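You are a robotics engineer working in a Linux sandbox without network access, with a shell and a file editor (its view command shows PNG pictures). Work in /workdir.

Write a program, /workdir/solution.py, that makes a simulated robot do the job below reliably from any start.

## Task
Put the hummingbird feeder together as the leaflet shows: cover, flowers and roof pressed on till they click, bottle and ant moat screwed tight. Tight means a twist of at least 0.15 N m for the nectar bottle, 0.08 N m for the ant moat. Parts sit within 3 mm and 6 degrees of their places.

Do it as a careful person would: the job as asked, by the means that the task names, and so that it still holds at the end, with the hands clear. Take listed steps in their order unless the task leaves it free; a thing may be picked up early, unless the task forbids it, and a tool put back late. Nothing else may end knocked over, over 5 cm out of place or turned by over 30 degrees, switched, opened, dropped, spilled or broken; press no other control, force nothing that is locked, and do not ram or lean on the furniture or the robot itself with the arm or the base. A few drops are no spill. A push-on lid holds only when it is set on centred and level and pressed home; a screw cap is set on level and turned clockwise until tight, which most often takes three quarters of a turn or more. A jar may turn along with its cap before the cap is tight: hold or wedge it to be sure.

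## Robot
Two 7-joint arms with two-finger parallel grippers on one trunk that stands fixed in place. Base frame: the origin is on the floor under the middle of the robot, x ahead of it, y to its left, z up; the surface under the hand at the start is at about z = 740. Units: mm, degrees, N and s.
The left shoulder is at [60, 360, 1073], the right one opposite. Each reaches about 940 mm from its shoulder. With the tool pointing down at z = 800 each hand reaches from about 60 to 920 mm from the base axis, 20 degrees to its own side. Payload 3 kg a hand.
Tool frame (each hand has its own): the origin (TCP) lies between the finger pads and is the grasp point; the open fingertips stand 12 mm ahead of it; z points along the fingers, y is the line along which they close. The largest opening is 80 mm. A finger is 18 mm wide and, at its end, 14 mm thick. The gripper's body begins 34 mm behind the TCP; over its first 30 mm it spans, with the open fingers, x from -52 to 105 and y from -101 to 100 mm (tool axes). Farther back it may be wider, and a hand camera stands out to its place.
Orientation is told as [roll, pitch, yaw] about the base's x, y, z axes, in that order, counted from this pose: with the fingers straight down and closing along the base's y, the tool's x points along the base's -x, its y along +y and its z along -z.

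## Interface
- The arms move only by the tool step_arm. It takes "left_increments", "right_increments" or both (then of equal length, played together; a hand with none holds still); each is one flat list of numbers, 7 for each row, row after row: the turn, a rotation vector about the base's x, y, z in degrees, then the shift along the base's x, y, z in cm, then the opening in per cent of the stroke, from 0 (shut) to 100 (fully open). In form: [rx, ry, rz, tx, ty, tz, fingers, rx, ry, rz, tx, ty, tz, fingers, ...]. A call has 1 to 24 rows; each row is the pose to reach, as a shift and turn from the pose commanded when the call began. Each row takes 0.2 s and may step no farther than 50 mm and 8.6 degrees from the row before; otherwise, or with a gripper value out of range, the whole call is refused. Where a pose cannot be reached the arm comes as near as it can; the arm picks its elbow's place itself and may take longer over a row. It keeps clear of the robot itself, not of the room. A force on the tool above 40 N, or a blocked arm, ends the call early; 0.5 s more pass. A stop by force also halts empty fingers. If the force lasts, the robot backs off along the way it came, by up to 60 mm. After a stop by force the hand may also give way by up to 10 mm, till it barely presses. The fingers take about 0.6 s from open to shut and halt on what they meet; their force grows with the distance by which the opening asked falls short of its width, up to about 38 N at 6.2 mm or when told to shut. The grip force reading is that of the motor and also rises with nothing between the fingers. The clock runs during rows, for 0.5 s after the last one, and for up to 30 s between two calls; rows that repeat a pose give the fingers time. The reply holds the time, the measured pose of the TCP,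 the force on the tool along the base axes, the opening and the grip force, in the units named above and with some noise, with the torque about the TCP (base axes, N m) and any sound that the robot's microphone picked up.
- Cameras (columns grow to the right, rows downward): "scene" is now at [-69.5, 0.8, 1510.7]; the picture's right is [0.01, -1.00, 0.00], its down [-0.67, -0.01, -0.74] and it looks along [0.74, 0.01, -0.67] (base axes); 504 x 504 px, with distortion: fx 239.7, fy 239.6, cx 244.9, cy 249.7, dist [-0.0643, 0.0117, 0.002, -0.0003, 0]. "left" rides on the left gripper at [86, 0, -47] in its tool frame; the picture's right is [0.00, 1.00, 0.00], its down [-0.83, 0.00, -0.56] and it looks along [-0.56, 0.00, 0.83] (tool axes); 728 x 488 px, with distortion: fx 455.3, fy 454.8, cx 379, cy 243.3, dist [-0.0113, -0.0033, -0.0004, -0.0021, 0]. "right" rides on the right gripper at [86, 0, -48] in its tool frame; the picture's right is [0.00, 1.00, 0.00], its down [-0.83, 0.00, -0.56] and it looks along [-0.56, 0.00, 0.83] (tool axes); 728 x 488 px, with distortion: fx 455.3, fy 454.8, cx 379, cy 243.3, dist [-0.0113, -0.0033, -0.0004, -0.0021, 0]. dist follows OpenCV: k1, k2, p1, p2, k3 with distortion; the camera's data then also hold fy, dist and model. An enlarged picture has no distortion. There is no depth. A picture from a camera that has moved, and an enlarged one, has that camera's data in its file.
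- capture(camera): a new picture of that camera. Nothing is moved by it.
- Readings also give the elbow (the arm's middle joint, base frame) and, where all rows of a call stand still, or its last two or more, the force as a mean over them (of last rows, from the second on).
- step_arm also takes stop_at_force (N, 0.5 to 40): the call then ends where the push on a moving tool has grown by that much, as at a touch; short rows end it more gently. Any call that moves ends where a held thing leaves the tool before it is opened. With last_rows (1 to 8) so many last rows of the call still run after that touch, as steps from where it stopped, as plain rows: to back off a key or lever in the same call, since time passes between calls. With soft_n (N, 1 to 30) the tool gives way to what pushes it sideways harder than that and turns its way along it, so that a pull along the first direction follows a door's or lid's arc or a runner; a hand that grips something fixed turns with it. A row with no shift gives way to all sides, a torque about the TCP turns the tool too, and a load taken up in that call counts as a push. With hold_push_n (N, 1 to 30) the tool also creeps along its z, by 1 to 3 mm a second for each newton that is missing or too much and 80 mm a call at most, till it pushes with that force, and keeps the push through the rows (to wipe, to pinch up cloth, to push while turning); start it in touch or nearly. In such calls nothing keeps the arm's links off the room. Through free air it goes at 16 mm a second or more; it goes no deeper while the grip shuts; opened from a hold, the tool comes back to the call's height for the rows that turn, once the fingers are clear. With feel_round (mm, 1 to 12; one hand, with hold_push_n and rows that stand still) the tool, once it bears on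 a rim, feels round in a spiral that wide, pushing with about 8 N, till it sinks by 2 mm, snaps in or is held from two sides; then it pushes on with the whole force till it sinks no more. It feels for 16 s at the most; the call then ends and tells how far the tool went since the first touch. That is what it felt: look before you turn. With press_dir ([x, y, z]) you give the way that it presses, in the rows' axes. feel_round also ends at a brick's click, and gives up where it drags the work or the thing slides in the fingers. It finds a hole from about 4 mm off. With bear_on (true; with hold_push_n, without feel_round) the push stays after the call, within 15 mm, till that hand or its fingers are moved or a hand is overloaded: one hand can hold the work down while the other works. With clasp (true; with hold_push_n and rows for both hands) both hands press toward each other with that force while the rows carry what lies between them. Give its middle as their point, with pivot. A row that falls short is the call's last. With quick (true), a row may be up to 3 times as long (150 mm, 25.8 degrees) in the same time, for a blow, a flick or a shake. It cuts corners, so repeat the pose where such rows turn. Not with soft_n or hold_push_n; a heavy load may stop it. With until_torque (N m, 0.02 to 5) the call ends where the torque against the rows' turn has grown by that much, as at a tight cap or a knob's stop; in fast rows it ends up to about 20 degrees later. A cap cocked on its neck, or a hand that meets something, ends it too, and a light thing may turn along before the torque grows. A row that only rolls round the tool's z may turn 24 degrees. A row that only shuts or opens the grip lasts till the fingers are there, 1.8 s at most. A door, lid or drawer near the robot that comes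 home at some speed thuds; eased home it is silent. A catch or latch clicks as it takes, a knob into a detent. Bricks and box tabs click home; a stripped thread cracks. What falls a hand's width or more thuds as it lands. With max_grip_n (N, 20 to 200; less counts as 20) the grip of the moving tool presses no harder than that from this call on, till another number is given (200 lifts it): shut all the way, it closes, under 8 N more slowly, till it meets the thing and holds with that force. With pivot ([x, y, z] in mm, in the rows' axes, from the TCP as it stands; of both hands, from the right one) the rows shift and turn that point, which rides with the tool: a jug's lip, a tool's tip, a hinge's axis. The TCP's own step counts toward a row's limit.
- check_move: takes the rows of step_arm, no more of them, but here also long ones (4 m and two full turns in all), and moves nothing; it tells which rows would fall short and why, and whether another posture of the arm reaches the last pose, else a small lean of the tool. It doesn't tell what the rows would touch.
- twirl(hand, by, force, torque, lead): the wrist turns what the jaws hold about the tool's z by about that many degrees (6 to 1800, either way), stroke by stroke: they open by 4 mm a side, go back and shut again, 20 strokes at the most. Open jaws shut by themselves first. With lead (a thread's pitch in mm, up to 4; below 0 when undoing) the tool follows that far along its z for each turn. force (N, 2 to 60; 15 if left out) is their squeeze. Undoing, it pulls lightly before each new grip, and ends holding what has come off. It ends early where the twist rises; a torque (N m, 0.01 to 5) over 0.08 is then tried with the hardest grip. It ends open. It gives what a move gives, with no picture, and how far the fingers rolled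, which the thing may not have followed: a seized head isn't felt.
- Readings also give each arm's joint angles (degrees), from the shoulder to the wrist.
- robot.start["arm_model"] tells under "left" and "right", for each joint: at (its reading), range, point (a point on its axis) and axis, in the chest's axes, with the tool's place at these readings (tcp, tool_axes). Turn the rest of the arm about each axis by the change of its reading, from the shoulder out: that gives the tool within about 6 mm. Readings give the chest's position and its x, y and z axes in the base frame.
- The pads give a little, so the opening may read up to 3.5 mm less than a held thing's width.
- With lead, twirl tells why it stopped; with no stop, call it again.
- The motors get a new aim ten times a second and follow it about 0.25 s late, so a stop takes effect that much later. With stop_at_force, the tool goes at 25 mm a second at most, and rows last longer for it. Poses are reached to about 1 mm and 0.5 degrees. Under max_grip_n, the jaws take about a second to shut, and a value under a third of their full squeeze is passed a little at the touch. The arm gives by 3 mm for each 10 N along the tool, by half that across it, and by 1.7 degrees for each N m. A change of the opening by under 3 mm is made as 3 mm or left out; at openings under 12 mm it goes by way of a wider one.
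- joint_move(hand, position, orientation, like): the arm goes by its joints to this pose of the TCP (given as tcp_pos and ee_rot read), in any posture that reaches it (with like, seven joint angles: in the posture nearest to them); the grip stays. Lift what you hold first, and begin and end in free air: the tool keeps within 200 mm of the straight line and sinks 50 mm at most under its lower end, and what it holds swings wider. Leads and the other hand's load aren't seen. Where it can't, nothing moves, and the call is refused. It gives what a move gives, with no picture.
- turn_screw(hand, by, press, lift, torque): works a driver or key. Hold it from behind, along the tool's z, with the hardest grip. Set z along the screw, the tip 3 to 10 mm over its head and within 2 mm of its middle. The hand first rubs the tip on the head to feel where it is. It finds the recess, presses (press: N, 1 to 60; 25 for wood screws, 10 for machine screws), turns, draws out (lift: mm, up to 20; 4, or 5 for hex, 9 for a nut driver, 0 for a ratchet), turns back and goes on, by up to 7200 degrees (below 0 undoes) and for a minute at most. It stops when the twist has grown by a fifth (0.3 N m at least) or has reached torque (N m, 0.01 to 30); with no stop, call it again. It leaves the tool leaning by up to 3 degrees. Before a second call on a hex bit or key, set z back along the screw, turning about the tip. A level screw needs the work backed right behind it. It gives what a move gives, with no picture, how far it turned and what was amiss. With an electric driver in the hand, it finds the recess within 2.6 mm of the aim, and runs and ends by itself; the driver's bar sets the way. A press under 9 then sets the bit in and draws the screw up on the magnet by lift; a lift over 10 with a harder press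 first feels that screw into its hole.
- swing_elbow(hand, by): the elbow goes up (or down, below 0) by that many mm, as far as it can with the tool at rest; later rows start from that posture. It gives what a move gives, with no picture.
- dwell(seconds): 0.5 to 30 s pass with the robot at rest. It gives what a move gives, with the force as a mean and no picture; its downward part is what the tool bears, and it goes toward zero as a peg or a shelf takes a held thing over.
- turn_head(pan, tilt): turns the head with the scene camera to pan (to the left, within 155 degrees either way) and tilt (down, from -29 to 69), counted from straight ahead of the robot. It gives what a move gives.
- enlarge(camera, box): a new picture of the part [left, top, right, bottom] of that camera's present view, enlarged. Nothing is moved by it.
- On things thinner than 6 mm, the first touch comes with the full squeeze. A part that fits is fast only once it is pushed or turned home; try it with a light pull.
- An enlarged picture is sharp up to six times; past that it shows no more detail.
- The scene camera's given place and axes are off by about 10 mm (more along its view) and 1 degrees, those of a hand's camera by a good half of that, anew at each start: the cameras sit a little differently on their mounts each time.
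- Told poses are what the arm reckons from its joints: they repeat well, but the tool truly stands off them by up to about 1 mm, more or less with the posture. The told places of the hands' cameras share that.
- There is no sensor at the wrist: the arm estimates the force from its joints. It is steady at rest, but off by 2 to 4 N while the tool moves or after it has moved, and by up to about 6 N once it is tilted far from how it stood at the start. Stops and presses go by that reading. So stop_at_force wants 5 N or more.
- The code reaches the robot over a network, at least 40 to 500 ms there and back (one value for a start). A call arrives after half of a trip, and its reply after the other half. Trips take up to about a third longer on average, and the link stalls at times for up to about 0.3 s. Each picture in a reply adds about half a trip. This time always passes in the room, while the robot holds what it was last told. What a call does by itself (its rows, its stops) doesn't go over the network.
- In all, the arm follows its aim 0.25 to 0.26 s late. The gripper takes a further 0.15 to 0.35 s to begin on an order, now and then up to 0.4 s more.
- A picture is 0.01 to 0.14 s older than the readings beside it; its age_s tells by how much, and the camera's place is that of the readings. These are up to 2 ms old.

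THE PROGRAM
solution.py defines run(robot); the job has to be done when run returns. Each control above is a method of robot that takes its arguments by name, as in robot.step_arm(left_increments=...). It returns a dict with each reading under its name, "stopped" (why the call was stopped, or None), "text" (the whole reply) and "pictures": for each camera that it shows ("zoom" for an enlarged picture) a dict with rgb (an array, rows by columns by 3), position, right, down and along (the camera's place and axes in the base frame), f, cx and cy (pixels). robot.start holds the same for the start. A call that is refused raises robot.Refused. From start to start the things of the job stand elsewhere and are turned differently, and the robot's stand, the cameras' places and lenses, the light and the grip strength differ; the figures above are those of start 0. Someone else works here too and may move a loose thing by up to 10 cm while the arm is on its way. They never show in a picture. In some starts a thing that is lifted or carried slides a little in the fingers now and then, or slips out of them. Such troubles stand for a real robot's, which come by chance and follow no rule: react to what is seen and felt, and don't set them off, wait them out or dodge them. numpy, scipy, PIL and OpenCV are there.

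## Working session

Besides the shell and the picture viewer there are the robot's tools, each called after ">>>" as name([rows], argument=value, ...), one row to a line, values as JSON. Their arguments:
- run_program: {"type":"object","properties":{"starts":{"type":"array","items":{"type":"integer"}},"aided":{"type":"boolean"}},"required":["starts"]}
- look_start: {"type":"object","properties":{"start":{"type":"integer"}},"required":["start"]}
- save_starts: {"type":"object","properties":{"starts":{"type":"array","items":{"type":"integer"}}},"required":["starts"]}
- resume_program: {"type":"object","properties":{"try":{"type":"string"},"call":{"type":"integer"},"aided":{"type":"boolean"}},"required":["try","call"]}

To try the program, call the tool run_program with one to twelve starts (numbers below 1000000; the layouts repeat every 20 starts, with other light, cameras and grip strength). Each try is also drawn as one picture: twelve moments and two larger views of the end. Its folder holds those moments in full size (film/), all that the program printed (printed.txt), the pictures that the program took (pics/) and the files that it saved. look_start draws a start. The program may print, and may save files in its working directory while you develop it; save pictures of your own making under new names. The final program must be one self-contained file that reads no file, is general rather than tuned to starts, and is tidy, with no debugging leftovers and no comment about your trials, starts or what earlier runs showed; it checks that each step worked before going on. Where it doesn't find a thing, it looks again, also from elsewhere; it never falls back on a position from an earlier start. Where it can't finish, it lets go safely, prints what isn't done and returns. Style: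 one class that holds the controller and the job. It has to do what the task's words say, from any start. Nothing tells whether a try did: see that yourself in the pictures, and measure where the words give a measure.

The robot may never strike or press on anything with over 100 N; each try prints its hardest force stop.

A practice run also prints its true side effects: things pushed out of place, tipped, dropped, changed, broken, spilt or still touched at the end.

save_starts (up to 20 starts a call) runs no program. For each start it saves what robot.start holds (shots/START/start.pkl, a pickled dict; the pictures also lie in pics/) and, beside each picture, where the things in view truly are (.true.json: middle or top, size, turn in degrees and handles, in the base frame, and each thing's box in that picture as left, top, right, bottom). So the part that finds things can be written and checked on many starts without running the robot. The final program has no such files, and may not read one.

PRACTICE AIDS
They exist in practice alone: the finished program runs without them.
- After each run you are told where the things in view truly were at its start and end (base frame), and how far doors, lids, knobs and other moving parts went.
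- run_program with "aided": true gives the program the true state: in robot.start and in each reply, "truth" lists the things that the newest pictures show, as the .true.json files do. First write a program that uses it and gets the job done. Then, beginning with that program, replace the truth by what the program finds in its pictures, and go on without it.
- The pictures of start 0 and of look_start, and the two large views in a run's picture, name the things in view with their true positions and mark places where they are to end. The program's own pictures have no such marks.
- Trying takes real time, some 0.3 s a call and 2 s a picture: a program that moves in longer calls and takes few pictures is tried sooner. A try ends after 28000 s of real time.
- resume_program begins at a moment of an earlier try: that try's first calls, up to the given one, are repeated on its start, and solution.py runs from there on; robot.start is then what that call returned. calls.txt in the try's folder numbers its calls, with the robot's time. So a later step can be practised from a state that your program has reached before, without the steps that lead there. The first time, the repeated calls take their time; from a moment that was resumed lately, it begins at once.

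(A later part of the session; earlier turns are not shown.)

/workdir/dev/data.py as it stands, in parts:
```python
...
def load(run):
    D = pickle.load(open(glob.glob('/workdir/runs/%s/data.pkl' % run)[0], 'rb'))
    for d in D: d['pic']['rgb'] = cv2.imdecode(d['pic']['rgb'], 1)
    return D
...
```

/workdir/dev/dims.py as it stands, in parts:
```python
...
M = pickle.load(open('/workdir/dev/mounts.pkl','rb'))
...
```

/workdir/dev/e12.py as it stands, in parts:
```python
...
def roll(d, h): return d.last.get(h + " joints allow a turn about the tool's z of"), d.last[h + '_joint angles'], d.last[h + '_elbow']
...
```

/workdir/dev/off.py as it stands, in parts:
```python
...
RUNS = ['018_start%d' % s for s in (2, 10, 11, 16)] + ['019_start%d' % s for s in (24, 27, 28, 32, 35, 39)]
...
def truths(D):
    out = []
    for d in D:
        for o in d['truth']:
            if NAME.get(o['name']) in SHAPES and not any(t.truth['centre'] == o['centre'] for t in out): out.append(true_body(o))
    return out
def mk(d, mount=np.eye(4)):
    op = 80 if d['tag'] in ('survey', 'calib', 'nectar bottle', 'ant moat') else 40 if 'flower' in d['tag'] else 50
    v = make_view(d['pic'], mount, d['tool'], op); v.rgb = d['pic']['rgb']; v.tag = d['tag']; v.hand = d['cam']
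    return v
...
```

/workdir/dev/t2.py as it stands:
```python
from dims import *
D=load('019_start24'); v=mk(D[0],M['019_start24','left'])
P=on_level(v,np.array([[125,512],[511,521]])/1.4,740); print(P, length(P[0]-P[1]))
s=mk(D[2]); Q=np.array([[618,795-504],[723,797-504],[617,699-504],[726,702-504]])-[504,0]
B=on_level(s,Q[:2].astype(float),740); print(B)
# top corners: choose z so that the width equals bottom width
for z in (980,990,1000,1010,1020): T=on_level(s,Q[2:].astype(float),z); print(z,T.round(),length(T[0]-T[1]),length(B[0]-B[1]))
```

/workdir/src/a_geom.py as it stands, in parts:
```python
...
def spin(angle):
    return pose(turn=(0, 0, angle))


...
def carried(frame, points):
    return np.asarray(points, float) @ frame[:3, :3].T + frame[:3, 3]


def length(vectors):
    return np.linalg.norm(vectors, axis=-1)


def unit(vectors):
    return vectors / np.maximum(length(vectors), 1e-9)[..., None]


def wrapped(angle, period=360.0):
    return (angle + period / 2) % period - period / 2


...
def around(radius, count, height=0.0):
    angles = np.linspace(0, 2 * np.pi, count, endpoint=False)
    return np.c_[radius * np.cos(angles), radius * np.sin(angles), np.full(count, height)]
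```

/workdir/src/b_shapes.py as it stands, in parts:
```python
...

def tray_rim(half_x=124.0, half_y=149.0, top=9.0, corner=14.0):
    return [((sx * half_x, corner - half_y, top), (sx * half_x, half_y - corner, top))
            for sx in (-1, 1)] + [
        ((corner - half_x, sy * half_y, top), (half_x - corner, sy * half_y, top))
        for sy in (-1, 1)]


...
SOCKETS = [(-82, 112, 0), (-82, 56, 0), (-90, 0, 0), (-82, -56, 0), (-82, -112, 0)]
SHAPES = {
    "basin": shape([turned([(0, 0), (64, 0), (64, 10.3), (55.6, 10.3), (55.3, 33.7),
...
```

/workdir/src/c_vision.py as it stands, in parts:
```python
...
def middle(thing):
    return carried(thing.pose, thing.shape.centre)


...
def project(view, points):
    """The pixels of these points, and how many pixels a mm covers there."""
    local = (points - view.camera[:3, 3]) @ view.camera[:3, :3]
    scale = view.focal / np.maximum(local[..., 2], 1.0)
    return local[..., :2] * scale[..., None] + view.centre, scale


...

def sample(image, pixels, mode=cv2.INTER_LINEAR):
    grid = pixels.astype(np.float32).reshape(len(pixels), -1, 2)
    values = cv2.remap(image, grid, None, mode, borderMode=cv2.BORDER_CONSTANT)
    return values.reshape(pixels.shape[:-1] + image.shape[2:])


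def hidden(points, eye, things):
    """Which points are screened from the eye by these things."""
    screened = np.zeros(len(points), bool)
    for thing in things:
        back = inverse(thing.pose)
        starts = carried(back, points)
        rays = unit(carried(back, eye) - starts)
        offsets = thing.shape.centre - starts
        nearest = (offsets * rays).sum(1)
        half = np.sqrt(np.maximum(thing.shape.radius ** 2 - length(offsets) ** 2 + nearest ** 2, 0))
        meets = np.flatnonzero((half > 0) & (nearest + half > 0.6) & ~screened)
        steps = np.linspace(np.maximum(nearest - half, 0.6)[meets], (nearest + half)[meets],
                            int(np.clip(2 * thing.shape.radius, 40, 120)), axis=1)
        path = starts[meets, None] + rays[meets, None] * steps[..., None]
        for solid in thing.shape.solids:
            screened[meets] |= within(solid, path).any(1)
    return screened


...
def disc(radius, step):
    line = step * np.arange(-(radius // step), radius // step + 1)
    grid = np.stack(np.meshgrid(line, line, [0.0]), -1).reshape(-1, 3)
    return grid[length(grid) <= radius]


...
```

```bash
cd /workdir/dev; sed -i 's/\[723,797-504\]/[751,797-504]/; s/\[726,702-504\]/[753,703-504]/' t2.py; python3 t2.py
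python3 - <<'E'
import re
p='/workdir/src/b_shapes.py'; s=open(p).read()
a=s.index('def tray_rim'); b=s.index('SHAPES = {')
s=s[:a]+'''def slab(corner, across, along, colour):
    """A flat rectangle with its four edges."""
    return SimpleNamespace(corner=np.array(corner, float), across=np.array(across, float),
                           along=np.array(along, float), colour=colour)


PORTS = around(39.5, 5)
SPOKES = [carried(spin(72 * k), [(64, side, 7), (79.5, side, 7)])
          for k in range(5) for side in (-3.5, 3.5)]
SOCKETS = [(-82, 112, 0), (-76, 56, 0), (-82, 0, 0), (-76, -56, 0), (-82, -112, 0)]
'''+s[b:]
print(s[:200])
E
```

```text
[[903.39536459 -35.20866219 740.        ]
 [917.39826313 390.60098216 740.        ]] 426.0398272378793
[[893.82805155 387.16452276 740.        ]
 [885.29780016 -32.06979285 740.        ]]
980 [[1077.  390.  980.]
 [1051.  -37.  980.]] 428.23724806502605 419.32109006784555
990 [[1056.  383.  990.]
 [1030.  -36.  990.]] 420.28040584902783 419.32109006784555
1000 [[1035.  376. 1000.]
 [1009.  -36. 1000.]] 412.32356363302966 419.32109006784555
1010 [[1014.  368. 1010.]
 [ 988.  -35. 1010.]] 404.3667214170314 419.32109006784555
1020 [[ 993.  361. 1020.]
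 [ 968.  -34. 1020.]] 396.40987920103316 419.32109006784555
# -------------------------------------------------------------------- shapes

GRAIN = 4  # cells per mm in the cross-section of a turned solid


def turned(outline, colour, centre=(0, 0, 0)):
    """
```

```bash
cd /workdir; cat > src/b_shapes.py <<'E'
# -------------------------------------------------------------------- shapes

GRAIN = 4  # cells per mm in the cross-section of a turned solid


def turned(outline, colour, centre=(0, 0, 0)):
    """A solid of revolution from its (radius, height) outline, given anticlockwise."""
    outline = np.array(outline, float)
    section = np.zeros(np.ceil((outline.max(0)[::-1] + 3) * GRAIN).astype(int), np.uint8)
    corners = outline + [0, 1] - [2, 0] * (outline[:, :1] == 0)
    cv2.fillPoly(section, [np.round(corners * GRAIN * 16).astype(np.int32)], 1, shift=4)
    section = cv2.erode(section, np.ones((3, 3), np.uint8)) > 0
    return SimpleNamespace(outline=outline, colour=colour, centre=np.array(centre, float),
                           section=section)


def tube(inner, outer, bottom, top):
    return [(inner, bottom), (outer, bottom), (outer, top), (inner, top)]


def within(solid, points):
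    local = points - solid.centre
    rows, columns = solid.section.shape
    row = np.clip((local[..., 2] + 1) * GRAIN + 0.5, 0, rows - 1).astype(int)
    column = np.minimum(np.hypot(local[..., 0], local[..., 1]) * GRAIN + 0.5, columns - 1)
    return solid.section[row, column.astype(int)]


def panel(low, high, colour=None):
    """A rectangle between two opposite corners, with one side along y; bare edges if no colour."""
    corners = [low, (low[0], high[1], low[2]), high, (high[0], low[1], high[2])]
    return SimpleNamespace(corners=np.array(corners, float), colour=colour)


def spaced(start, end, spacing):
    count = max(1, round(length(end - start) / spacing))
    return start + np.outer((np.arange(count) + 0.5) / count, end - start)


def shape(solids, spacing, panels=(), lines=(), period=None):
    """A thing made of turned solids, panels and straight edges, sampled for matching."""
    edges, tangents, skin, colours = [], [], [], []
    lines = list(lines)
    for solid in solids:
        merged = [other for other in solids if other is not solid and other.colour == solid.colour]
        for (r0, z0), (r1, z1) in zip(solid.outline, np.roll(solid.outline, -1, 0)):
            if r0 > 0:
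                ring = around(r0, max(10, int(2 * np.pi * r0 / spacing)), z0)
                for other in merged:
                    for step in (-0.6, 0.6):
                        ring = ring[~within(other, ring + solid.centre + step * UP)]
                edges.append(ring + solid.centre)
                tangents.append(unit(np.cross(UP, ring)))
            bands = round(np.hypot(r1 - r0, z1 - z0) / (2 * spacing) + 0.2) if r0 + r1 else 0
            for share in (np.arange(bands) + 0.5) / max(bands, 1):
                radius, height = r0 + share * (r1 - r0), z0 + share * (z1 - z0)
                ring = around(radius, max(3, int(np.pi * radius / spacing)), height)
                skin.append(ring + solid.centre)
                colours += [solid.colour] * len(ring)
    for flat in panels:
        lines += zip(flat.corners, np.roll(flat.corners, -1, 0))
        first, second, _, last = flat.corners
        for point in spaced(first, last, 2 * spacing) if flat.colour else ():
            skin.append(spaced(point, point + second - first, 2 * spacing))
            colours += [flat.colour] * len(skin[-1])
    for start, end in lines:
        edges.append(spaced(start, end, spacing))
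        tangents.append(np.tile(unit(end - start), (len(edges[-1]), 1)))
    edges = np.vstack(edges)
    centre = UP * edges[:, 2].max() / 2
    return SimpleNamespace(solids=solids, spacing=spacing, period=period, edges=edges,
                           tangents=np.vstack(tangents), skin=np.vstack(skin),
                           colours=np.array(colours), centre=centre,
                           radius=length(edges - centre).max(), height=2 * centre[2])


PORTS = around(39.5, 5)
SPOKES = [carried(spin(72 * k), [(64, side, 7), (79.5, side, 7)])
          for k in range(5) for side in (-3.5, 3.5)]
SOCKETS = [(-82, 112, 0), (-76, 56, 0), (-82, 0, 0), (-76, -56, 0), (-82, -112, 0)]
TRAY = [panel((-125, -150, 10.5), (125, 150, 10.5)), panel((-121, -146, 11), (121, 146, 11))]
FLOOR = panel((-119, -144, 4), (119, 144, 4), "grey")
SHAPES = {
    "basin": shape([turned([(0, 0), (64, 0), (64, 10.3), (55.6, 10.3), (55.3, 33.7),
                            (53.4, 33.7), (53.4, 4), (0, 4)], "red")], 4),
    "ring": shape([turned([(80.5, 0), (87.7, 0), (87.7, 11), (82.1, 11), (80.5, 9.4)], "black"),
                   turned([(56.9, 0), (62.8, 0), (62.8, 8), (58, 8), (56.9, 6.9)], "black")],
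                  5, lines=SPOKES, period=72),
    "cover": shape([turned([(0, 0), (52.5, 0), (52.5, 5.8), (57.5, 5.8), (57.5, 11), (53.7, 14.1),
                            (19.4, 14.1), (19.4, 36), (15.8, 36), (14.5, 34.7), (14.5, 15),
                            (0, 15)], "red")]
                   + [turned([(4.8, 14.1), (9, 14.1), (9, 17), (6, 17), (4.8, 15.8)], "red", port)
                      for port in PORTS], 3, period=72),
    "flower": shape([turned(tube(0, 4.1, 0, 11.6), "yellow"),
                     turned([(0, 19.1), (5.9, 19.1), (5.1, 22.4), (1.4, 24), (0, 24)], "white")]
                    + [turned(tube(0, 7.35, 11.6, 19.1), "yellow", petal)
                       for petal in around(7.5, 5)], 1.3, period=72),
    "washer": shape([turned(tube(7.2, 13.56, 0, 5.2), "white")], 1.5),
    "bottle": shape([turned([(0, 0), (13, 0), (13, 22), (27.6, 40.6), (27.6, 126), (25.9, 128),
                             (0, 128)], "teal")], 3),
    "roof": shape([turned([(0, 0), (31.85, 0), (31.85, 12.2), (12.85, 20.2), (12.85, 33.7),
                           (3, 33.7), (3, 46), (0, 46)], "copper")], 2.5),
    "moat": shape([turned([(0, 0), (12, 0), (12, 16), (24.85, 16), (24.85, 40), (21.85, 40),
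                           (21.85, 19.5), (4, 19.5), (4, 44), (0, 44)], "red")], 2.5),
    "flower tray": shape([turned(tube(5.3, 10.5, 4, 18.6), "brown", socket) for socket in SOCKETS]
                         + [turned(tube(14, 20, 4, 22), "brown", (60, -35, 0)),
                            turned(tube(13, 19, 4, 19), "brown", (0, -105, 0))],
                         4, [*TRAY, FLOOR], period=360),
    "perch tray": shape([], 4, [*TRAY, FLOOR, panel((-95, -110, 12), (-45, -90, 12), "brown"),
                                panel((-94, 11, 12), (94, 19, 12), "brown"),
                                panel((-94, 71, 12), (94, 79, 12), "brown")], period=360),
    "leaflet": shape([], 8, [panel((0, -211, 0), (132, 211, 266), "white")], period=360),
}


E
cd dev; cat > col.py <<'E'
from dims import *
np.set_printoptions(suppress=True,linewidth=200,precision=2)
S={}
for run in RUNS:
    D=load(run); T=truths(D)
    for d in D:
        if d['cam']=='scene': continue
        v=mk(d,M[run,d['cam']]); hsv=cv2.cvtColor(cv2.GaussianBlur(v.rgb.astype(np.float32)/255,(0,0),1),cv2.COLOR_RGB2HSV)
        for t in T:
            if t.truth['tilt']: continue
            px=project(v,middle(t))[0]
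            if not(0<px[0]<728 and 0<px[1]<480): continue
            P,C=skin(t,v,[o for o in T if o is not t]); px=project(v,P)[0]; ok=sample(v.free,px,cv2.INTER_NEAREST)>0
            for c in set(C):
                m=ok&(C==c)
                if m.sum()>3:
                    h=sample(hsv,px[m],cv2.INTER_NEAREST); h[:,0]=wrapped(h[:,0]-100)+100
                    S.setdefault((t.kind,str(c)),[]).append((np.median(h,0),sample(v.colours[c],px[m]).mean() if c in v.colours else 0))
        if d['tag']=='survey':
            h=sample(hsv,project(v,disc(60,10)+[400,250 if d['cam']=='left' else -100,740])[0],cv2.INTER_NEAREST)
            S.setdefault(('table',''),[]).append((np.median(h,0),0))
for k,L in S.items():
    A=np.array([l[0] for l in L]); B=np.array([l[1] for l in L]); q=lambda x:np.percentile(x,[0,3,50,97,100])
    print('%-22s'%' '.join(k),len(L),'H',q(A[:,0]).round(),'S',q(A[:,1]),'V',q(A[:,2]),'tint',q(B))
E
time python3 col.py
```

```text
Traceback (most recent call last):
  File "/workdir/dev/col.py", line 13, in <module>
    P,C=skin(t,v,[o for o in T if o is not t]); px=project(v,P)[0]; ok=sample(v.free,px,cv2.INTER_NEAREST)>0
                                                                       ~~~~~~^^^^^^^^^^^^^^^^^^^^^^^^^^^^^
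  File "src", line 269, in sample
ValueError: cannot reshape array of size 0 into shape (0,newaxis,2)

real	0m9.789s
user	0m9.739s
sys	0m0.213s
```

```bash
cd /workdir; python3 - <<'E'
p='/workdir/src/c_vision.py'; s=open(p).read()
a=s.index('def sample('); b=s.index('def hidden(')
s=s[:a]+'''def sample(image, pixels, mode=cv2.INTER_LINEAR):
    count = pixels.size // 2
    grid = np.zeros((count // 256 + 1, 256, 2), np.float32)
    grid.reshape(-1, 2)[:count] = np.clip(pixels.reshape(-1, 2), -9999, 9999)
    values = cv2.remap(image, grid, None, mode, borderMode=cv2.BORDER_CONSTANT)
    return values.reshape(-1, *image.shape[2:])[:count].reshape(pixels.shape[:-1] + image.shape[2:])


'''+s[b:]
open(p,'w').write(s)
E
cd dev; time python3 col.py
```

```text
basin red              95 H [-2. -2.  0.  2.  3.] S [0.68 0.7  0.75 0.81 0.81] V [0.37 0.46 0.61 0.86 0.91] tint [0.94 0.95 0.99 1.   1.  ]
ring black             34 H [-57. -50. 223. 251. 253.] S [0.02 0.03 0.06 0.14 0.14] V [0.17 0.18 0.3  0.34 0.35] tint [0.95 0.95 0.99 1.   1.  ]
washer white           48 H [ -8.  -4.  38. 189. 218.] S [0.   0.   0.02 0.07 0.14] V [0.41 0.57 0.94 1.   1.  ] tint [0.26 0.55 0.98 1.   1.  ]
cover red              136 H [-9. -3. -1.  1.  2.] S [0.35 0.56 0.65 0.76 0.8 ] V [0.43 0.48 0.58 0.79 0.87] tint [0.43 0.79 0.95 0.99 0.99]
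flower yellow          335 H [31. 39. 43. 48. 54.] S [0.22 0.49 0.72 0.83 0.86] V [0.15 0.53 0.77 0.93 0.99] tint [0.   0.48 0.83 0.96 1.  ]
roof copper            52 H [18. 18. 20. 22. 22.] S [0.56 0.58 0.64 0.71 0.73] V [0.34 0.37 0.51 0.63 0.64] tint [0.68 0.7  0.8  0.91 1.  ]
perch tray brown       57 H [25. 26. 30. 34. 36.] S [0.21 0.23 0.32 0.4  0.42] V [0.35 0.41 0.61 0.8  0.83] tint [0.43 0.5  0.86 1.   1.  ]
perch tray grey        57 H [-54. -53. 199. 232. 233.] S [0.03 0.03 0.05 0.12 0.13] V [0.4  0.42 0.62 0.68 0.69] tint [0. 0. 0. 0. 0.]
table                  20 H [ 0.  0. 11. 28. 28.] S [0.   0.   0.18 0.49 0.5 ] V [0.   0.   0.23 0.66 0.74] tint [0. 0. 0. 0. 0.]
flower white           321 H [28. 33. 41. 55. 67.] S [0.07 0.1  0.23 0.48 0.68] V [0.57 0.61 0.78 0.97 1.  ] tint [0.01 0.34 0.57 0.79 0.97]
bottle teal            75 H [150. 153. 167. 183. 185.] S [0.21 0.21 0.26 0.33 0.35] V [0.33 0.36 0.44 0.62 0.64] tint [0.69 0.74 0.86 0.98 0.99]
moat red               64 H [-2. -2.  1.  5. 23.] S [0.19 0.55 0.74 0.81 0.82] V [0.26 0.3  0.4  0.53 0.55] tint [0.   0.65 0.85 0.99 1.  ]
flower tray brown      134 H [ 25.  27.  31.  40. 119.] S [0.13 0.2  0.36 0.42 0.45] V [0.23 0.25 0.34 0.59 0.68] tint [0.17 0.39 0.79 0.92 0.98]
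flower tray grey       134 H [-40. -22.  73. 253. 265.] S [0.01 0.02 0.03 0.12 0.12] V [0.32 0.38 0.5  0.66 0.67] tint [0. 0. 0. 0. 0.]
real	0m23.155s
user	0m23.269s
sys	0m0.237s
```

```bash
cd /workdir/dev; cat base.py; for n in 4 5 9 10 12 13; do echo "#### e$n"; cat e$n.py; done
```

```text
import numpy as np, cv2, pickle, os
from scipy.spatial.transform import Rotation as Rot
R0 = np.diag([-1.0, 1.0, -1.0])
def rpy(r, p, y):
    return Rot.from_euler('xyz', [r, p, y], degrees=True).as_matrix() @ R0
def to_rpy(R):
    return Rot.from_matrix(R @ R0).as_euler('xyz', degrees=True)
class Dev:
    def __init__(s, robot):
        s.robot = robot
        s.last = robot.start
        s.cmd = {}
        s.grip = {}
        s.n = 0
        s.truth = {}
        for h in ('left', 'right'):
            s.sync(h)
            s.grip[h] = 100.0 if s.last[h + '_grip_width'] > 79 else (0.0 if s.last[h+'_grasp_force']>5 else s.last[h + '_grip_width']/0.8)
        s.note(robot.start)
    def note(s, r):
        if 'left_tcp_pos' in r: s.last = r
        if r.get('truth'):
            t = r['truth']
            s.tr = t['things'] if isinstance(t, dict) else t
        return r
    def T(s, name):
        return [o for o in s.tr if name in o['name']]
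    def pos(s, h): return np.array(s.last[h + '_tcp_pos'], float)
    def rot(s, h): return rpy(*s.last[h + '_ee_rot'])
    def sync(s, h): s.cmd[h] = (s.pos(h), s.rot(h))
    def show(s, h, tag=''):
        r = s.last
        extra = [l[:500] for l in r['text'].split('\n') if not l.startswith(('left_', 'right_', 'time', 'chest', 'head', 'left joints', 'right joints', 'stops so'))]
        print(f"[{tag}] t={r['time']} {h} p={r[h+'_tcp_pos']} r={r[h+'_ee_rot']} F={r[h+'_wrist_force']} M={r[h+'_moment']} w={r[h+'_grip_width']} g={r[h+'_grasp_force']} {extra}")
    def move(s, h, p=None, R=None, grip=None, step=40.0, astep=8.0, hold=0, **kw):
        p0, Ra = s.cmd[h]
        p = p0 if p is None else np.array(p, float)
        R = Ra if R is None else R
        if grip is not None: s.grip[h] = grip
        rv = Rot.from_matrix(R @ Ra.T).as_rotvec(degrees=True)
        n = int(max(1, np.ceil(np.linalg.norm(p - p0) / step), np.ceil(np.linalg.norm(rv) / astep)))
        fr = [min(1, (i + 1) / n) for i in range(n + hold)]
        done = 0.0
        while fr:
            part, fr = fr[:24], fr[24:]
            rows = []
            for f in part:
                rows += list(rv * (f - done)) + list((p - p0) * (f - done) / 10) + [s.grip[h]]
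            r = s.note(s.robot.step_arm(**{h + '_increments': [float(x) for x in rows]}, **kw))
            done = part[-1]
            if r['stopped'] or 'out of reach' in r['text']:
                s.sync(h)
                return r
        s.cmd[h] = (p, R)
        if kw.get('hold_push_n') or kw.get('soft_n'): s.sync(h)
        return r
    def shot(s, cam, name=None):
        r = s.note(s.robot.capture(camera=cam))
        pic = r['pictures'][cam]
        return pic
    def zoom(s, cam, box):
        r = s.note(s.robot.enlarge(camera=cam, box=[int(b) for b in box]))
        return r['pictures']['zoom']
    def view(s, h, target, dist, az, el, **kw):
        """camera at dist from target, seen from azimuth az (0 = from the robot), elevation el"""
        pitch = 56.0 - el
        R = Rot.from_euler('z', az, degrees=True).as_matrix() @ rpy(0, -pitch, 0)
        along = R @ np.array([-0.56, 0, 0.83]); along /= np.linalg.norm(along)
        cam = np.array(target, float) - along * dist
        return s.move(h, cam - R @ np.array([86, 0, -47.0]), R, **kw)
def project(pic, P):
    d = np.atleast_2d(np.array(P, float)) - pic['position']
    x = d @ pic['right'] / (d @ pic['along']); y = d @ pic['down'] / (d @ pic['along'])
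    if 'dist' in pic:
        k1, k2, p1, p2, k3 = pic['dist']; r2 = x * x + y * y; g = 1 + k1 * r2 + k2 * r2**2 + k3 * r2**3
        x, y = x * g + 2 * p1 * x * y + p2 * (r2 + 2 * x * x), y * g + p1 * (r2 + 2 * y * y) + 2 * p2 * x * y
    return np.stack([pic['f'] * x + pic['cx'], pic.get('fy', pic['f']) * y + pic['cy']], -1)

def tr(d, *names):
    d.shot('scene')
    for o in d.tr:
        if any(n in o['name'] for n in names): print('    ', o['name'], o['centre'], o['yaw'], o['tilt'], o['foot_top_z'])
def trh(d, h, *names):
    d.shot(h)
    for o in d.tr:
        if any(n in o['name'] for n in names): print('    ', o['name'], o['centre'], o['yaw'], o['tilt'], o['foot_top_z'])
#### e4
def tr(d, *names):
    d.shot('scene')
    for o in d.tr:
        if any(n in o['name'] for n in names): print('    ', o['name'], o['centre'], o['yaw'], o['tilt'], o['foot_top_z'])
def run(robot):
    d = Dev(robot)
    B = np.array([581.6, 138.5]); ring = np.array([610.95, 507.17])
    a = np.radians(82); e = np.array([np.cos(a), np.sin(a)])
    d.move('right', [450, -400, 1050])
    g = ring + 85.4 * e
    d.move('left', [*g, 800], rpy(0, 0, -8), grip=14 / .8); d.show('left', 'above')
    d.move('left', [*g, 765], step=5, stop_at_force=8); d.show('left', 'down')
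    d.shot('left')
    d.move('left', grip=0); d.show('left', 'shut')
    d.move('left', [*g, 830], step=15); d.show('left', 'lift')
    d.shot('left'); tr(d, 'ring')
    g = B + 84.1 * e
    d.move('left', [*g, 830]); d.show('left', 'over')
    d.move('left', [*g, 792], step=15); d.show('left', 'over')
    d.shot('left'); tr(d, 'ring', 'basin')
    d.move('left', [*g, 760], step=4, stop_at_force=7); d.show('left', 'set')
    d.move('left', grip=13 / .8); d.show('left', 'open')
    d.move('left', [*g, 830], step=15); d.show('left', 'up')
    d.move('left', [560, 300, 950], rpy(0,0,0)); tr(d, 'ring', 'basin')
    C = np.array([661.9, -50.4])
    d.move('right', [*C, 900], rpy(0,0,0), grip=70)
    d.move('right', [*C, 800]); d.show('right', 'above')
    d.move('right', [*C, 774], step=5, stop_at_force=8); d.show('right', 'down')
    d.move('right', grip=0); d.show('right', 'shut')
    d.move('right', [*C, 850], step=15); d.show('right', 'lift'); d.shot('right'); tr(d, 'cover')
    d.move('right', [*B, 850]); d.move('right', [*B, 812], step=15); d.show('right', 'over'); d.shot('right'); tr(d, 'cover', 'basin')
    d.move('right', [*B, 790], step=2, stop_at_force=6); d.show('right', 'touch')
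    d.move('right', hold=9, hold_push_n=28); d.show('right', 'press'); print(d.last['text'])
    d.move('right', grip=70); d.show('right', 'open')
    d.move('right', [*B, 900], step=15); d.shot('right'); tr(d, 'cover', 'basin', 'ring')
#### e5
def run(robot):
    d = Dev(robot)
    d.move('left', [430, 230, 950], rpy(0, 0, 0), grip=40)
    B = np.array([581.6, 138.3])
    # pictures of the left gripper with the right camera
    d.move('right', [430, -200, 1050], rpy(0, 0, 90))
    R = Rot.from_euler('z', 90, degrees=True).as_matrix() @ rpy(0, -56, 0)
    d.move('right', np.array([430, -150, 990]) - R @ [86, 0, -47.], R); d.show('right')
    P = [(d.shot('right'), d.pos('left'), d.rot('left'))]
    d.move('left', R=rpy(0, 0, -90))
    P += [(d.shot('right'), d.pos('left'), d.rot('left'))]
    P += [(d.zoom('right', [279, 120, 479, 254]), d.pos('left'), d.rot('left'))]
    pickle.dump(P, open('grip.pkl', 'wb'))
    d.move('left', [500, 420, 1000], rpy(0, 0, 0))
    d.move('right', [450, -200, 1000], rpy(0,0,0))
    C = np.array([661.9, -50.4])
    d.move('right', [*C, 900], rpy(0,0,-90), grip=70)
    d.move('right', [*C, 800]); d.show('right', 'above')
    d.move('right', [*C, 773], step=5, stop_at_force=8); d.show('right', 'down')
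    d.move('right', grip=0); d.show('right', 'shut')
    d.move('right', [*C, 850], step=15); d.show('right', 'lift'); trh(d, 'right', 'cover')
    d.move('right', [*B, 850]); d.move('right', [*B, 812], step=15); d.show('right', 'over'); trh(d, 'right', 'cover', 'basin')
    d.move('right', [*B, 790], step=2, stop_at_force=6); d.show('right', 'touch'); trh(d, 'right', 'cover', 'basin')
    d.move('right', hold=9, hold_push_n=28); d.show('right', 'press')
    d.move('right', grip=70); d.show('right', 'open')
    d.move('right', [*B, 900], step=15); trh(d, 'right', 'cover', 'basin', 'ring')
#### e9
def run(robot):
    d = Dev(robot); h = 'right'
    d.move(h, grip=90); d.move(h, [589.3, 138.3, 905], rpy(0, 0, 100)); d.sync(h)
    d.move(h, [589.3, 138.3, 900], rpy(0, 0, 100)); d.show(h, 'centred'); trh(d, h, 'bottle', 'basin')
    for k in range(4):
        d.note(robot.twirl(hand=h, by=360, force=20, torque=0.25, lead=3)); d.show(h, 'twirl'); trh(d, h, 'bottle', 'basin', 'cover')
#### e10
def yaws(d, h):
    d.shot(h); return [(o['name'].split()[-1], o['centre'], o['yaw']) for o in d.tr if o['name'].split()[-1] in ('basin', 'bottle', 'roof', 'moat')]
def turn(d, h, deg, n, **kw):
    rows = []
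    for i in range(1, n + 1): rows += [0, 0, deg * i / n, 0, 0, 0, 0]
    r = d.note(d.robot.step_arm(**{h + '_increments': rows}, **kw))
    print('turn', deg, r['time'], r[h + '_tcp_pos'], r[h + '_ee_rot'], r[h + '_wrist_force'], r[h + '_moment'], r['stopped'], r.get('heard'), yaws(d, h))
def run(robot):
    d = Dev(robot); h = 'right'
    d.move(h, [590.3, 140.2, 900], rpy(0, 0, 150)); d.show(h, 'centred')
    d.move(h, grip=0); d.show(h, 'shut')
    d.move(h, hold=6, hold_push_n=20); d.show(h, 'press')
    turn(d, h, 20, 4, hold_push_n=20)
    for k in range(9): turn(d, h, -8, 3, hold_push_n=20)
    for k in range(3): turn(d, h, -8, 3, hold_push_n=30)
    for k in range(3): turn(d, h, -8, 3, hold_push_n=10)
    for k in range(5): turn(d, h, 8, 3, hold_push_n=25)
#### e12
def yaws(d, h):
    d.shot(h); return [(o['name'].split()[-1], o['centre'], o['yaw'], o['tilt']) for o in d.tr if o['name'].split()[-1] in ('basin', 'roof', 'moat')]
def roll(d, h): return d.last.get(h + " joints allow a turn about the tool's z of"), d.last[h + '_joint angles'], d.last[h + '_elbow']
def turn(d, h, deg, n, **kw):
    rows = []
    for i in range(1, n + 1): rows += [0, 0, deg * i / n, 0, 0, 0, 0]
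    r = d.note(d.robot.step_arm(**{h + '_increments': rows}, **kw))
    print('turn', deg, r['time'], r[h + '_tcp_pos'], r[h + '_ee_rot'], r[h + '_wrist_force'], r[h + '_moment'], r['stopped'], r.get('heard'))
    print('     ', roll(d, h))
    print('     ', yaws(d, h))
def away(d, h, dz):
    d.move(h, d.pos(h) + [0, 0, dz], step=15); d.sync(h)
def run(robot):
    d = Dev(robot); h = 'right'
    away(d, h, 10)
    print(roll(d, h))
    d.move(h, R=rpy(0, 0, 200)); print(d.last['text'])
    print(yaws(d, h))
    off = np.array(d.T('roof')[0]['centre']) - d.T('moat')[0]['centre']; off[2] = 0
    d.move(h, d.cmd[h][0] + off); print(yaws(d, h))
    d.move(h, d.cmd[h][0] + [0, 0, -30], step=2, stop_at_force=6); d.show(h, 'touch'); print(yaws(d, h))
    for i in range(3): turn(d, h, -70, 5, hold_push_n=10)
    for k in range(6):
        p = d.pos(h)
        d.move(h, grip=80); d.show(h, 'open'); d.sync(h)
        away(d, h, 8)
        d.move(h, [p[0], p[1], 978], rpy(0, 0, 100), astep=8); d.move(h, R=rpy(0, 0, 200), astep=8); d.show(h, 'back')
        d.move(h, grip=0); d.show(h, 'shut'); print(yaws(d, h))
        for i in range(3): turn(d, h, -70, 5, hold_push_n=12)
#### e13
def fl(d, h):
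    d.shot(h); print('     ', [(o['name'].split()[-1], o['centre'], o['yaw'], o['tilt'], o['foot_top_z']) for o in d.tr if o['name'].split()[-1] in ('basin', 'flower') and o['centre'][1] > 60])
def away(d, h, dz):
    d.move(h, d.pos(h) + [0, 0, dz], step=15); d.sync(h)
def run(robot):
    d = Dev(robot); h = 'right'
    fl(d, h)
    for q, yaw, g in (([571.5, 103], 72, 18), ([545, 140.5], 0, 0)):
        d.move(h, [*q, 850], rpy(0, 0, yaw), grip=g); d.move(h, [*q, 822], step=10); d.show(h, 'over')
        d.move(h, [*q, 800], step=2, stop_at_force=5); d.show(h, 'touch'); fl(d, h)
        for f in (6, 10, 14, 18, 22, 26, 30):
            d.move(h, hold=5, hold_push_n=f); d.show(h, 'press %d' % f)
            if d.last.get('heard'): break
        fl(d, h)
        away(d, h, 50); fl(d, h)
```

```bash
cd /workdir/runs; ls; for r in 008_start17 013_start17; do echo "### $r"; cut -c1-260 $r/printed.txt | head -70; done
```

```text
002_start0
003_start0
004_start0
005_start3
006_start17
007_start17
008_start17
009_start17
010_start17
011_start17
012_start17
013_start17
014_start17
015_start17
016_start17
017_start17
018_start10
018_start11
018_start16
018_start2
019_start24
019_start27
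019_start28
019_start32
019_start35
019_start39
### 008_start17
[] t=28.2 right p=[430.3, -62.5, 1034.6] r=[0.1, -55.8, 90.0] F=[-1.7, -1.3, 2.0] M=[-0.1, -0.04, -0.05] w=79.9 g=0.0 []
[above] t=43.0 right p=[661.6, -50.6, 800.3] r=[-0.1, 0.2, -90.0] F=[0.4, 0.2, 0.8] M=[-0.04, 0.27, 0.14] w=56.0 g=0.1 []
[down] t=44.9 right p=[662.0, -50.5, 773.6] r=[-0.2, 0.1, -90.0] F=[-1.1, -1.2, 2.1] M=[0.08, 0.12, 0.1] w=56.0 g=0.6 []
[shut] t=46.6 right p=[662.1, -50.1, 773.6] r=[-0.2, 0.1, -90.0] F=[0.1, -1.1, 3.9] M=[0.06, 0.16, 0.11] w=39.1 g=43.7 []
[lift] t=48.5 right p=[661.5, -50.8, 849.8] r=[-0.2, 0.1, -90.0] F=[-1.0, 1.0, 0.0] M=[-0.21, 0.0, -0.25] w=39.1 g=44.1 []
     feeder cover [661.0, -51.0, 838.0] -90.0 0 [820.0, 856.0]
[over] t=51.8 right p=[581.8, 137.9, 812.5] r=[0.2, 0.2, -90.0] F=[0.7, 0.1, 0.1] M=[-0.06, 0.3, 0.02] w=39.1 g=43.9 []
     feeder basin [581.0, 138.0, 757.0] -156.0 0 [740.0, 774.0]
     feeder cover [581.0, 137.0, 801.0] -90.0 0 [782.0, 819.0]
[touch] t=54.5 right p=[581.9, 138.5, 799.1] r=[0.1, 0.1, -90.0] F=[-1.2, -0.4, 1.6] M=[-0.06, 0.11, 0.09] w=39.1 g=44.2 ["stopped in row 9 (right hand): the force on the tool changed by as much as was asked; the commanded pose now lies on the row's line, as f
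     feeder basin [582.0, 137.0, 757.0] -156.0 0 [740.0, 774.0]
     feeder cover [582.0, 138.0, 787.0] -90.0 0 [769.0, 806.0]
[press] t=57.4 right p=[582.8, 139.0, 797.8] r=[0.0, 0.3, -90.0] F=[-5.1, -4.7, 26.6] M=[-0.31, 0.54, 0.1] w=39.1 g=44.1 ['heard: snap']
[open] t=59.4 right p=[582.6, 138.9, 797.9] r=[-0.1, 0.3, -89.9] F=[0.0, 0.8, 0.7] M=[-0.22, 0.14, -0.09] w=56.0 g=0.1 []
     feeder basin [582.0, 138.0, 757.0] -156.0 0 [740.0, 774.0]
     perch ring [582.0, 137.0, 756.0] -98.0 0 [751.0, 762.0]
     feeder cover [582.0, 138.0, 786.0] -90.0 0 [768.0, 804.0]
### 013_start17
[centred] t=290.3 right p=[590.1, 140.5, 900.5] r=[0.0, 0.2, 150.0] F=[0.1, -0.2, -0.1] M=[0.0, 0.07, -0.08] w=70.8 g=0.0 []
[shut] t=292.1 right p=[590.0, 140.6, 900.3] r=[0.1, 0.2, 149.9] F=[-0.1, 0.1, 0.0] M=[0.04, 0.04, -0.07] w=55.4 g=44.5 []
[press] t=294.1 right p=[590.4, 141.0, 900.0] r=[0.2, 0.2, 149.9] F=[-4.4, -3.3, 20.0] M=[-0.24, 0.38, -0.07] w=55.4 g=44.3 []
turn 20 295.6 [590.6, 141.0, 900.1] [0.2, 0.3, 169.6] [-3.4, -4.0, 19.1] [-0.36, 0.18, -0.1] None None [('basin', [591.0, 141.0, 757.0], 103.0), ('bottle', [591.0, 141.0, 851.0], -92.0), ('roof', [645.0, 356.0, 769.0], -98.0)]
turn -8 297.1 [590.8, 141.1, 900.2] [0.0, 0.3, 161.7] [-2.3, -0.8, 18.7] [-0.54, 0.35, 0.13] None None [('basin', [591.0, 141.0, 757.0], 103.0), ('bottle', [591.0, 141.0, 851.0], -100.0), ('roof', [645.0, 356.0, 769.0], -98.0)]
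turn -8 298.6 [590.9, 141.3, 900.1] [0.0, 0.4, 153.9] [-3.0, -1.6, 20.8] [-0.5, 0.34, -0.17] None None [('basin', [591.0, 141.0, 757.0], 102.0), ('bottle', [591.0, 141.0, 851.0], -108.0), ('roof', [645.0, 356.0, 769.0], -98.0)]
turn -8 300.0 [591.1, 141.6, 900.0] [0.0, 0.4, 145.9] [-2.5, -2.3, 20.2] [-0.24, 0.35, 0.06] None None [('basin', [591.0, 141.0, 757.0], 102.0), ('bottle', [591.0, 141.0, 851.0], -116.0), ('roof', [645.0, 356.0, 769.0], -98.0)]
turn -8 301.5 [591.2, 141.6, 900.0] [0.0, 0.4, 137.6] [-2.5, -2.1, 18.3] [-0.52, 0.34, -0.03] None None [('basin', [591.0, 141.0, 757.0], 102.0), ('bottle', [591.0, 141.0, 851.0], -124.0), ('roof', [645.0, 356.0, 769.0], -98.0)]
turn -8 303.0 [591.3, 141.6, 899.8] [0.0, 0.4, 129.9] [-3.0, -2.7, 20.8] [-0.13, 0.48, -0.15] None None [('basin', [591.0, 141.0, 757.0], 102.0), ('bottle', [591.0, 141.0, 850.0], -132.0), ('roof', [645.0, 356.0, 769.0], -98.0)]
turn -8 304.5 [591.5, 141.7, 899.7] [0.0, 0.4, 121.9] [-3.2, -1.3, 20.8] [-0.35, 0.42, 0.0] None None [('basin', [591.0, 142.0, 757.0], 102.0), ('bottle', [592.0, 142.0, 850.0], -140.0), ('roof', [645.0, 356.0, 769.0], -98.0)]
turn -8 306.0 [591.6, 141.9, 899.7] [0.0, 0.4, 113.8] [-1.3, -3.0, 19.2] [-0.27, 0.57, 0.0] None None [('basin', [592.0, 142.0, 757.0], 102.0), ('bottle', [592.0, 142.0, 850.0], -148.0), ('roof', [645.0, 356.0, 769.0], -98.0)]
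turn -8 307.5 [591.5, 141.6, 899.7] [-0.1, 0.3, 106.3] [-0.7, -1.3, 19.0] [-0.27, 0.4, 0.1] None None [('basin', [592.0, 141.0, 757.0], 96.0), ('bottle', [591.0, 141.0, 850.0], -155.0), ('roof', [645.0, 356.0, 769.0], -98.0)]
turn -8 308.9 [591.7, 141.5, 899.7] [-0.1, 0.3, 98.2] [-0.2, -2.8, 19.8] [-0.17, 0.51, 0.33] None None [('basin', [592.0, 141.0, 757.0], 89.0), ('bottle', [592.0, 141.0, 850.0], -163.0), ('roof', [645.0, 356.0, 769.0], -98.0)]
turn -8 310.5 [593.0, 142.4, 899.5] [-0.4, 0.0, 90.6] [-0.4, -0.7, 30.0] [-0.33, 0.73, 0.25] None None [('basin', [593.0, 142.0, 757.0], 84.0), ('bottle', [592.0, 142.0, 850.0], -171.0), ('roof', [645.0, 356.0, 769.0], -98.0)]
turn -8 311.9 [593.2, 143.1, 899.3] [-0.4, -0.3, 82.4] [-0.9, -0.1, 29.2] [-0.27, 0.5, 0.24] None None [('basin', [593.0, 142.0, 757.0], 78.0), ('bottle', [593.0, 142.0, 850.0], -179.0), ('roof', [645.0, 356.0, 769.0], -98.0)]
turn -8 313.4 [593.4, 143.2, 899.2] [-0.4, -0.3, 74.4] [-0.7, -0.6, 29.7] [-0.04, 0.42, 0.33] None None [('basin', [593.0, 142.0, 757.0], 73.0), ('bottle', [593.0, 142.0, 850.0], 173.0), ('roof', [645.0, 356.0, 769.0], -98.0)]
turn -8 314.9 [591.3, 142.4, 899.4] [-0.4, -0.3, 66.1] [-0.3, 1.0, 11.4] [0.16, 0.02, 0.11] None None [('basin', [590.0, 142.0, 757.0], 65.0), ('bottle', [590.0, 142.0, 850.0], 165.0), ('roof', [645.0, 356.0, 769.0], -98.0)]
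turn -8 316.4 [591.6, 141.5, 899.2] [-0.3, -0.3, 58.2] [-0.8, 0.1, 10.1] [-0.16, -0.01, 0.09] None None [('basin', [591.0, 141.0, 757.0], 57.0), ('bottle', [591.0, 141.0, 850.0], 157.0), ('roof', [645.0, 356.0, 769.0], -98.0)]
turn -8 317.9 [591.6, 141.3, 899.2] [-0.3, -0.4, 49.9] [1.7, 1.0, 8.4] [-0.05, -0.18, -0.02] None None [('basin', [591.0, 141.0, 757.0], 49.0), ('bottle', [591.0, 141.0, 850.0], 149.0), ('roof', [645.0, 356.0, 769.0], -98.0)]
turn 8 319.4 [591.9, 141.7, 899.2] [-0.3, -0.3, 57.4] [-2.2, -3.4, 24.7] [-0.06, 0.15, -0.07] None None [('basin', [591.0, 141.0, 757.0], 49.0), ('bottle', [591.0, 141.0, 850.0], 156.0), ('roof', [645.0, 356.0, 769.0], -98.0)]
turn 8 320.9 [592.1, 142.1, 899.2] [-0.3, -0.3, 65.6] [-4.2, -5.1, 26.1] [0.06, 0.06, -0.12] None None [('basin', [591.0, 141.0, 757.0], 49.0), ('bottle', [591.0, 141.0, 850.0], 165.0), ('roof', [645.0, 356.0, 769.0], -98.0)]
turn 8 322.3 [592.1, 142.1, 899.3] [-0.3, -0.3, 73.6] [-3.4, -1.6, 24.2] [-0.08, 0.32, -0.11] None None [('basin', [591.0, 141.0, 757.0], 49.0), ('bottle', [591.0, 141.0, 851.0], 173.0), ('roof', [645.0, 356.0, 769.0], -98.0)]
turn 8 323.8 [592.1, 142.2, 899.3] [-0.3, -0.3, 81.7] [-3.1, -2.8, 24.7] [-0.1, 0.3, -0.21] None None [('basin', [592.0, 141.0, 757.0], 49.0), ('bottle', [592.0, 142.0, 851.0], -179.0), ('roof', [645.0, 356.0, 769.0], -98.0)]
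turn 8 325.3 [592.1, 142.3, 899.4] [-0.3, -0.3, 89.4] [-3.3, -3.0, 26.0] [0.11, 0.26, 0.0] None None [('basin', [592.0, 142.0, 757.0], 49.0), ('bottle', [592.0, 142.0, 851.0], -172.0), ('roof', [645.0, 356.0, 769.0], -98.0)]
```

```bash
cd /workdir/runs; grep -h -o "stopped in row[^]]*" */printed.txt | sed 's/[0-9.]\+/N/g' | sort | uniq -c | sort -rn | head; echo; grep -h -o "out of reach[^]]*" */printed.txt | head -3; echo; head -c 1800 008_start17/calls.txt; echo ...; grep -n "" 017_start17/printed.txt | cut -c1-330 | head -40; grep -h -B1 -A30 "^time" 01[456]_start17/printed.txt | head -50
```

```text
     12 stopped in row N (right hand): the force on the tool changed by as much as was asked; the commanded pose now lies on the row's line, as far along as the tool got"
      3 stopped in row N (left hand): the force on the tool changed by as much as was asked; the commanded pose now lies on the row's line, as far along as the tool got"
      1 stopped in row N (right hand): the torque grew by the amount asked; the commanded pose is now the measured one'
      1 stopped in row N (right hand): the torque grew by the amount asked; the commanded pose is now the measured one
      1 stopped in row N (right hand): the force on the tool passed its limit at N N (the readings are from after the stop); the commanded pose is now the measured one'
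      1 stopped in row N (right hand): the force on the tool passed its limit at N N (the readings are from after the stop); the commanded pose is now the measured one pop, pop [('basin', [N, N, N
      1 stopped in row N (right hand): the force on the tool passed its limit at N N (the readings are from after the stop); the commanded pose is now the measured one ["right joints allow a turn about the tool's z of: [N, -N
      1 stopped in row N (right hand): the force on the tool changed by as much as was asked; the commanded pose now lies on the row's line, as far along as the tool got ["right joints allow a turn about the tool's z of: [N, -N
      1 stopped in row N (left hand): the force on the tool changed by as much as was asked; the commanded pose now lies on the row's line, as far along as the tool got ["left joints allow a turn about the tool's z of: [N, -N

out of reach, approached as far as the arm can: row 4 (row 4: the arm is stretched; short by 14.0 mm and 5.0 degrees)', "left joints allow a turn about the tool's z of: [230.0, -110.0
out of reach, approached as far as the arm can: row 5 (row 5: the arm is stretched; short by 5.0 mm and 2.0 degrees)', "left joints allow a turn about the tool's z of: [200.0, -130.0
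out of reach, approached as far as the arm can: row 3 (row 3: the arm is stretched; short by 20.0 mm and 6.0 degrees)', "right joints allow a turn about the tool's z of: [100.0, -240.0

1 1.6 s step_arm
2 4.5 s step_arm
3 6.5 s step_arm
4 6.7 s capture
5 8.0 s step_arm
6 9.7 s step_arm
7 9.8 s capture
8 10.1 s capture
9 12.8 s step_arm
10 14.0 s step_arm
11 14.2 s capture
12 14.4 s capture
13 16.9 s step_arm
14 18.1 s step_arm
15 19.8 s step_arm
16 21.2 s step_arm
17 21.4 s capture
18 23.1 s step_arm
19 26.1 s step_arm
20 28.2 s step_arm
21 28.4 s capture
22 31.5 s step_arm
23 31.7 s capture
24 31.9 s enlarge
25 35.0 s step_arm
26 38.3 s step_arm
27 41.8 s step_arm
28 43.0 s step_arm
29 44.9 s step_arm
30 46.6 s step_arm
31 48.5 s step_arm
32 48.6 s capture
33 50.5 s step_arm
34 51.8 s step_arm
35 52.0 s capture
36 54.5 s step_arm
37 54.6 s capture
38 57.4 s step_arm
39 59.4 s step_arm
40 61.4 s step_arm
41 61.6 s capture
...
1:      [('basin', [584.0, 141.0, 757.0], -156.0, 0, [740.0, 774.0]), ('flower', [572.0, 103.0, 790.0], -18.0, 0, [777.0, 802.0]), ('flower', [545.0, 141.0, 790.0], 165.0, 0, [777.0, 802.0])]
2:[over] t=110.0 right p=[571.2, 103.5, 821.9] r=[-0.2, 0.2, 72.2] F=[-0.2, 0.4, 0.0] M=[-0.17, 0.31, 0.0] w=14.6 g=0.1 []
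3:[touch] t=112.3 right p=[571.5, 103.9, 810.2] r=[-0.2, 0.2, 72.2] F=[0.4, 0.9, 1.5] M=[-0.14, 0.09, 0.07] w=14.6 g=0.0 ["stopped in row 9 (right hand): the force on the tool changed by as much as was asked; the commanded pose now lies on the row's line, as far along as the tool got"]
4:      [('basin', [584.0, 141.0, 757.0], -156.0, 0, [740.0, 774.0]), ('flower', [572.0, 103.0, 790.0], -18.0, 0, [777.0, 802.0]), ('flower', [545.0, 141.0, 790.0], 165.0, 0, [777.0, 802.0])]
5:[press 6] t=114.5 right p=[571.4, 103.4, 810.1] r=[-0.3, 0.1, 72.2] F=[-0.1, 0.3, 4.8] M=[-0.16, 0.02, 0.0] w=14.6 g=0.0 []
6:[press 10] t=116.3 right p=[571.7, 103.8, 809.9] r=[-0.3, -0.1, 72.2] F=[-0.7, 0.5, 9.6] M=[-0.18, -0.01, -0.01] w=14.6 g=0.1 []
7:[press 14] t=118.2 right p=[572.3, 104.0, 809.1] r=[-0.2, -0.1, 72.2] F=[-3.4, -1.3, 14.3] M=[-0.15, 0.03, 0.06] w=14.6 g=0.3 ['heard: snap']
8:      [('basin', [585.0, 141.0, 757.0], -156.0, 0, [740.0, 774.0]), ('flower', [573.0, 103.0, 788.0], -18.0, 0, [776.0, 801.0]), ('flower', [545.0, 141.0, 790.0], 165.0, 0, [777.0, 802.0])]
9:      [('basin', [585.0, 141.0, 757.0], -156.0, 0, [740.0, 774.0]), ('flower', [572.0, 103.0, 788.0], -18.0, 0, [776.0, 801.0]), ('flower', [545.0, 141.0, 790.0], 165.0, 0, [777.0, 802.0])]
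10:[over] t=124.0 right p=[545.2, 139.6, 822.3] r=[0.3, -0.3, -0.2] F=[-0.4, 0.0, 1.0] M=[0.07, 0.12, -0.06] w=0.0 g=34.4 []
11:[touch] t=126.0 right p=[545.3, 141.2, 814.8] r=[0.4, -0.3, -0.2] F=[-0.9, 0.9, 1.5] M=[0.01, -0.03, -0.08] w=0.0 g=33.7 ["stopped in row 7 (right hand): the force on the tool changed by as much as was asked; the commanded pose now lies on the row's line, as far along as the tool got"]
12:      [('basin', [585.0, 141.0, 757.0], -156.0, 0, [740.0, 774.0]), ('flower', [572.0, 103.0, 788.0], -18.0, 0, [776.0, 801.0]), ('flower', [545.0, 141.0, 790.0], 165.0, 0, [777.0, 802.0])]
13:[press 6] t=128.4 right p=[545.7, 141.1, 814.5] r=[0.5, -0.3, -0.2] F=[-1.6, 0.8, 5.5] M=[-0.1, 0.1, 0.01] w=0.0 g=34.6 []
14:[press 10] t=130.3 right p=[545.9, 141.6, 813.4] r=[0.5, -0.4, -0.2] F=[-2.4, -1.3, 10.0] M=[0.04, 0.17, 0.03] w=0.0 g=33.7 ['heard: snap']
15:      [('basin', [585.0, 141.0, 757.0], -156.0, 0, [740.0, 774.0]), ('flower', [573.0, 103.0, 788.0], -18.0, 0, [776.0, 801.0]), ('flower', [545.0, 142.0, 788.0], 165.0, 0, [776.0, 801.0])]
16:      [('basin', [585.0, 141.0, 757.0], -156.0, 0, [740.0, 774.0]), ('flower', [572.0, 103.0, 788.0], -18.0, 0, [776.0, 801.0]), ('flower', [545.0, 141.0, 788.0], 166.0, 0, [776.0, 801.0])]
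([230.0, -120.0], [25.5, 39.6, 25.3, 75.3, -17.2, 68.6, -98.2], [279.0, -216.9, 1269.0])
time: 369.3
left_tcp_pos: [499.6, 419.6, 1030.4]
left_ee_rot: [0.3, 0.1, 0.0]
left_wrist_force: [0.5, 0.7, 1.4]
left_moment: [-0.07, 0.16, -0.16]
left_grip_width: 47.7
left_grasp_force: 0.1
left_joint angles: [6.0, -15.4, -13.3, 141.5, -4.7, 53.7, -4.1]
left_elbow: [55.1, 380.1, 1399.1]
right_tcp_pos: [591.8, 141.3, 996.7]
right_ee_rot: [0.2, -0.4, -160.3]
right_wrist_force: [0.3, -0.7, -1.6]
right_moment: [0.04, 0.16, -0.18]
right_grip_width: 49.1
right_grasp_force: 44.6
right_joint angles: [20.5, 42.1, 33.3, 74.1, -22.9, 70.9, -145.2]
right_elbow: [290.0, -226.0, 1260.8]
right joints allow a turn about the tool's z of: [280.0, -70.0]
chest position: [0.0, 0.0, 1073.0]
chest axes: [[1.0, 0.0, -0.0001], [0.0, 1.0, 0.0], [0.0001, 0.0, 1.0]]
head pan, tilt: [10.4, 56.1]
[('basin', [592.0, 141.0, 757.0], 49.0, 0), ('roof', [592.0, 141.0, 928.0], -98.0, 0), ('moat', [590.0, 141.0, 992.0], 110.0, 1)]
[('basin', [592.0, 141.0, 757.0], 49.0, 0), ('roof', [592.0, 141.0, 928.0], -98.0, 0), ('moat', [592.0, 141.0, 992.0], 110.0, 1)]
[touch] t=373.6 right p=[593.2, 140.8, 977.5] r=[0.2, -0.4, -159.9] F=[-0.8, -1.0, 0.3] M=[0.09, 0.04, -0.03] w=49.1 g=44.3 ["stopped in row 11 (right hand): the force on the tool changed by as much as was asked; the commanded pose now lies on the row's line, as far along as the tool got"]
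[('basin', [592.0, 140.0, 757.0], 49.0, 0), ('roof', [592.0, 140.0, 928.0], -98.0, 0), ('moat', [592.0, 141.0, 973.0], 110.0, 0)]
turn -70 375.5 [593.2, 142.1, 977.4] [-0.1, -0.4, 130.0] [-1.6, -2.0, 7.9] [-0.2, 0.36, -0.16] None None
      ([210.0, -140.0], [27.6, 40.4, 21.8, 75.9, -14.8, 66.4, -79.4], [279.0, -210.7, 1264.1])
      [('basin', [592.0, 143.0, 757.0], 46.0, 0), ('roof', [592.0, 143.0, 928.0], -101.0, 0), ('moat', [592.0, 143.0, 973.0], 40.0, 0)]
turn -70 377.5 [593.0, 142.7, 977.4] [0.0, -0.4, 59.9] [-3.6, -2.8, 8.0] [0.0, 0.44, 0.01] None None
      ([140.0, -210.0], [35.7, 38.7, 10.4, 76.5, -7.0, 65.1, -13.1], [262.9, -195.1, 1268.9])
      [('basin', [592.0, 143.0, 757.0], 46.0, 0), ('roof', [593.0, 144.0, 928.0], -101.0, 0), ('moat', [593.0, 144.0, 972.0], -30.0, 0)]
```

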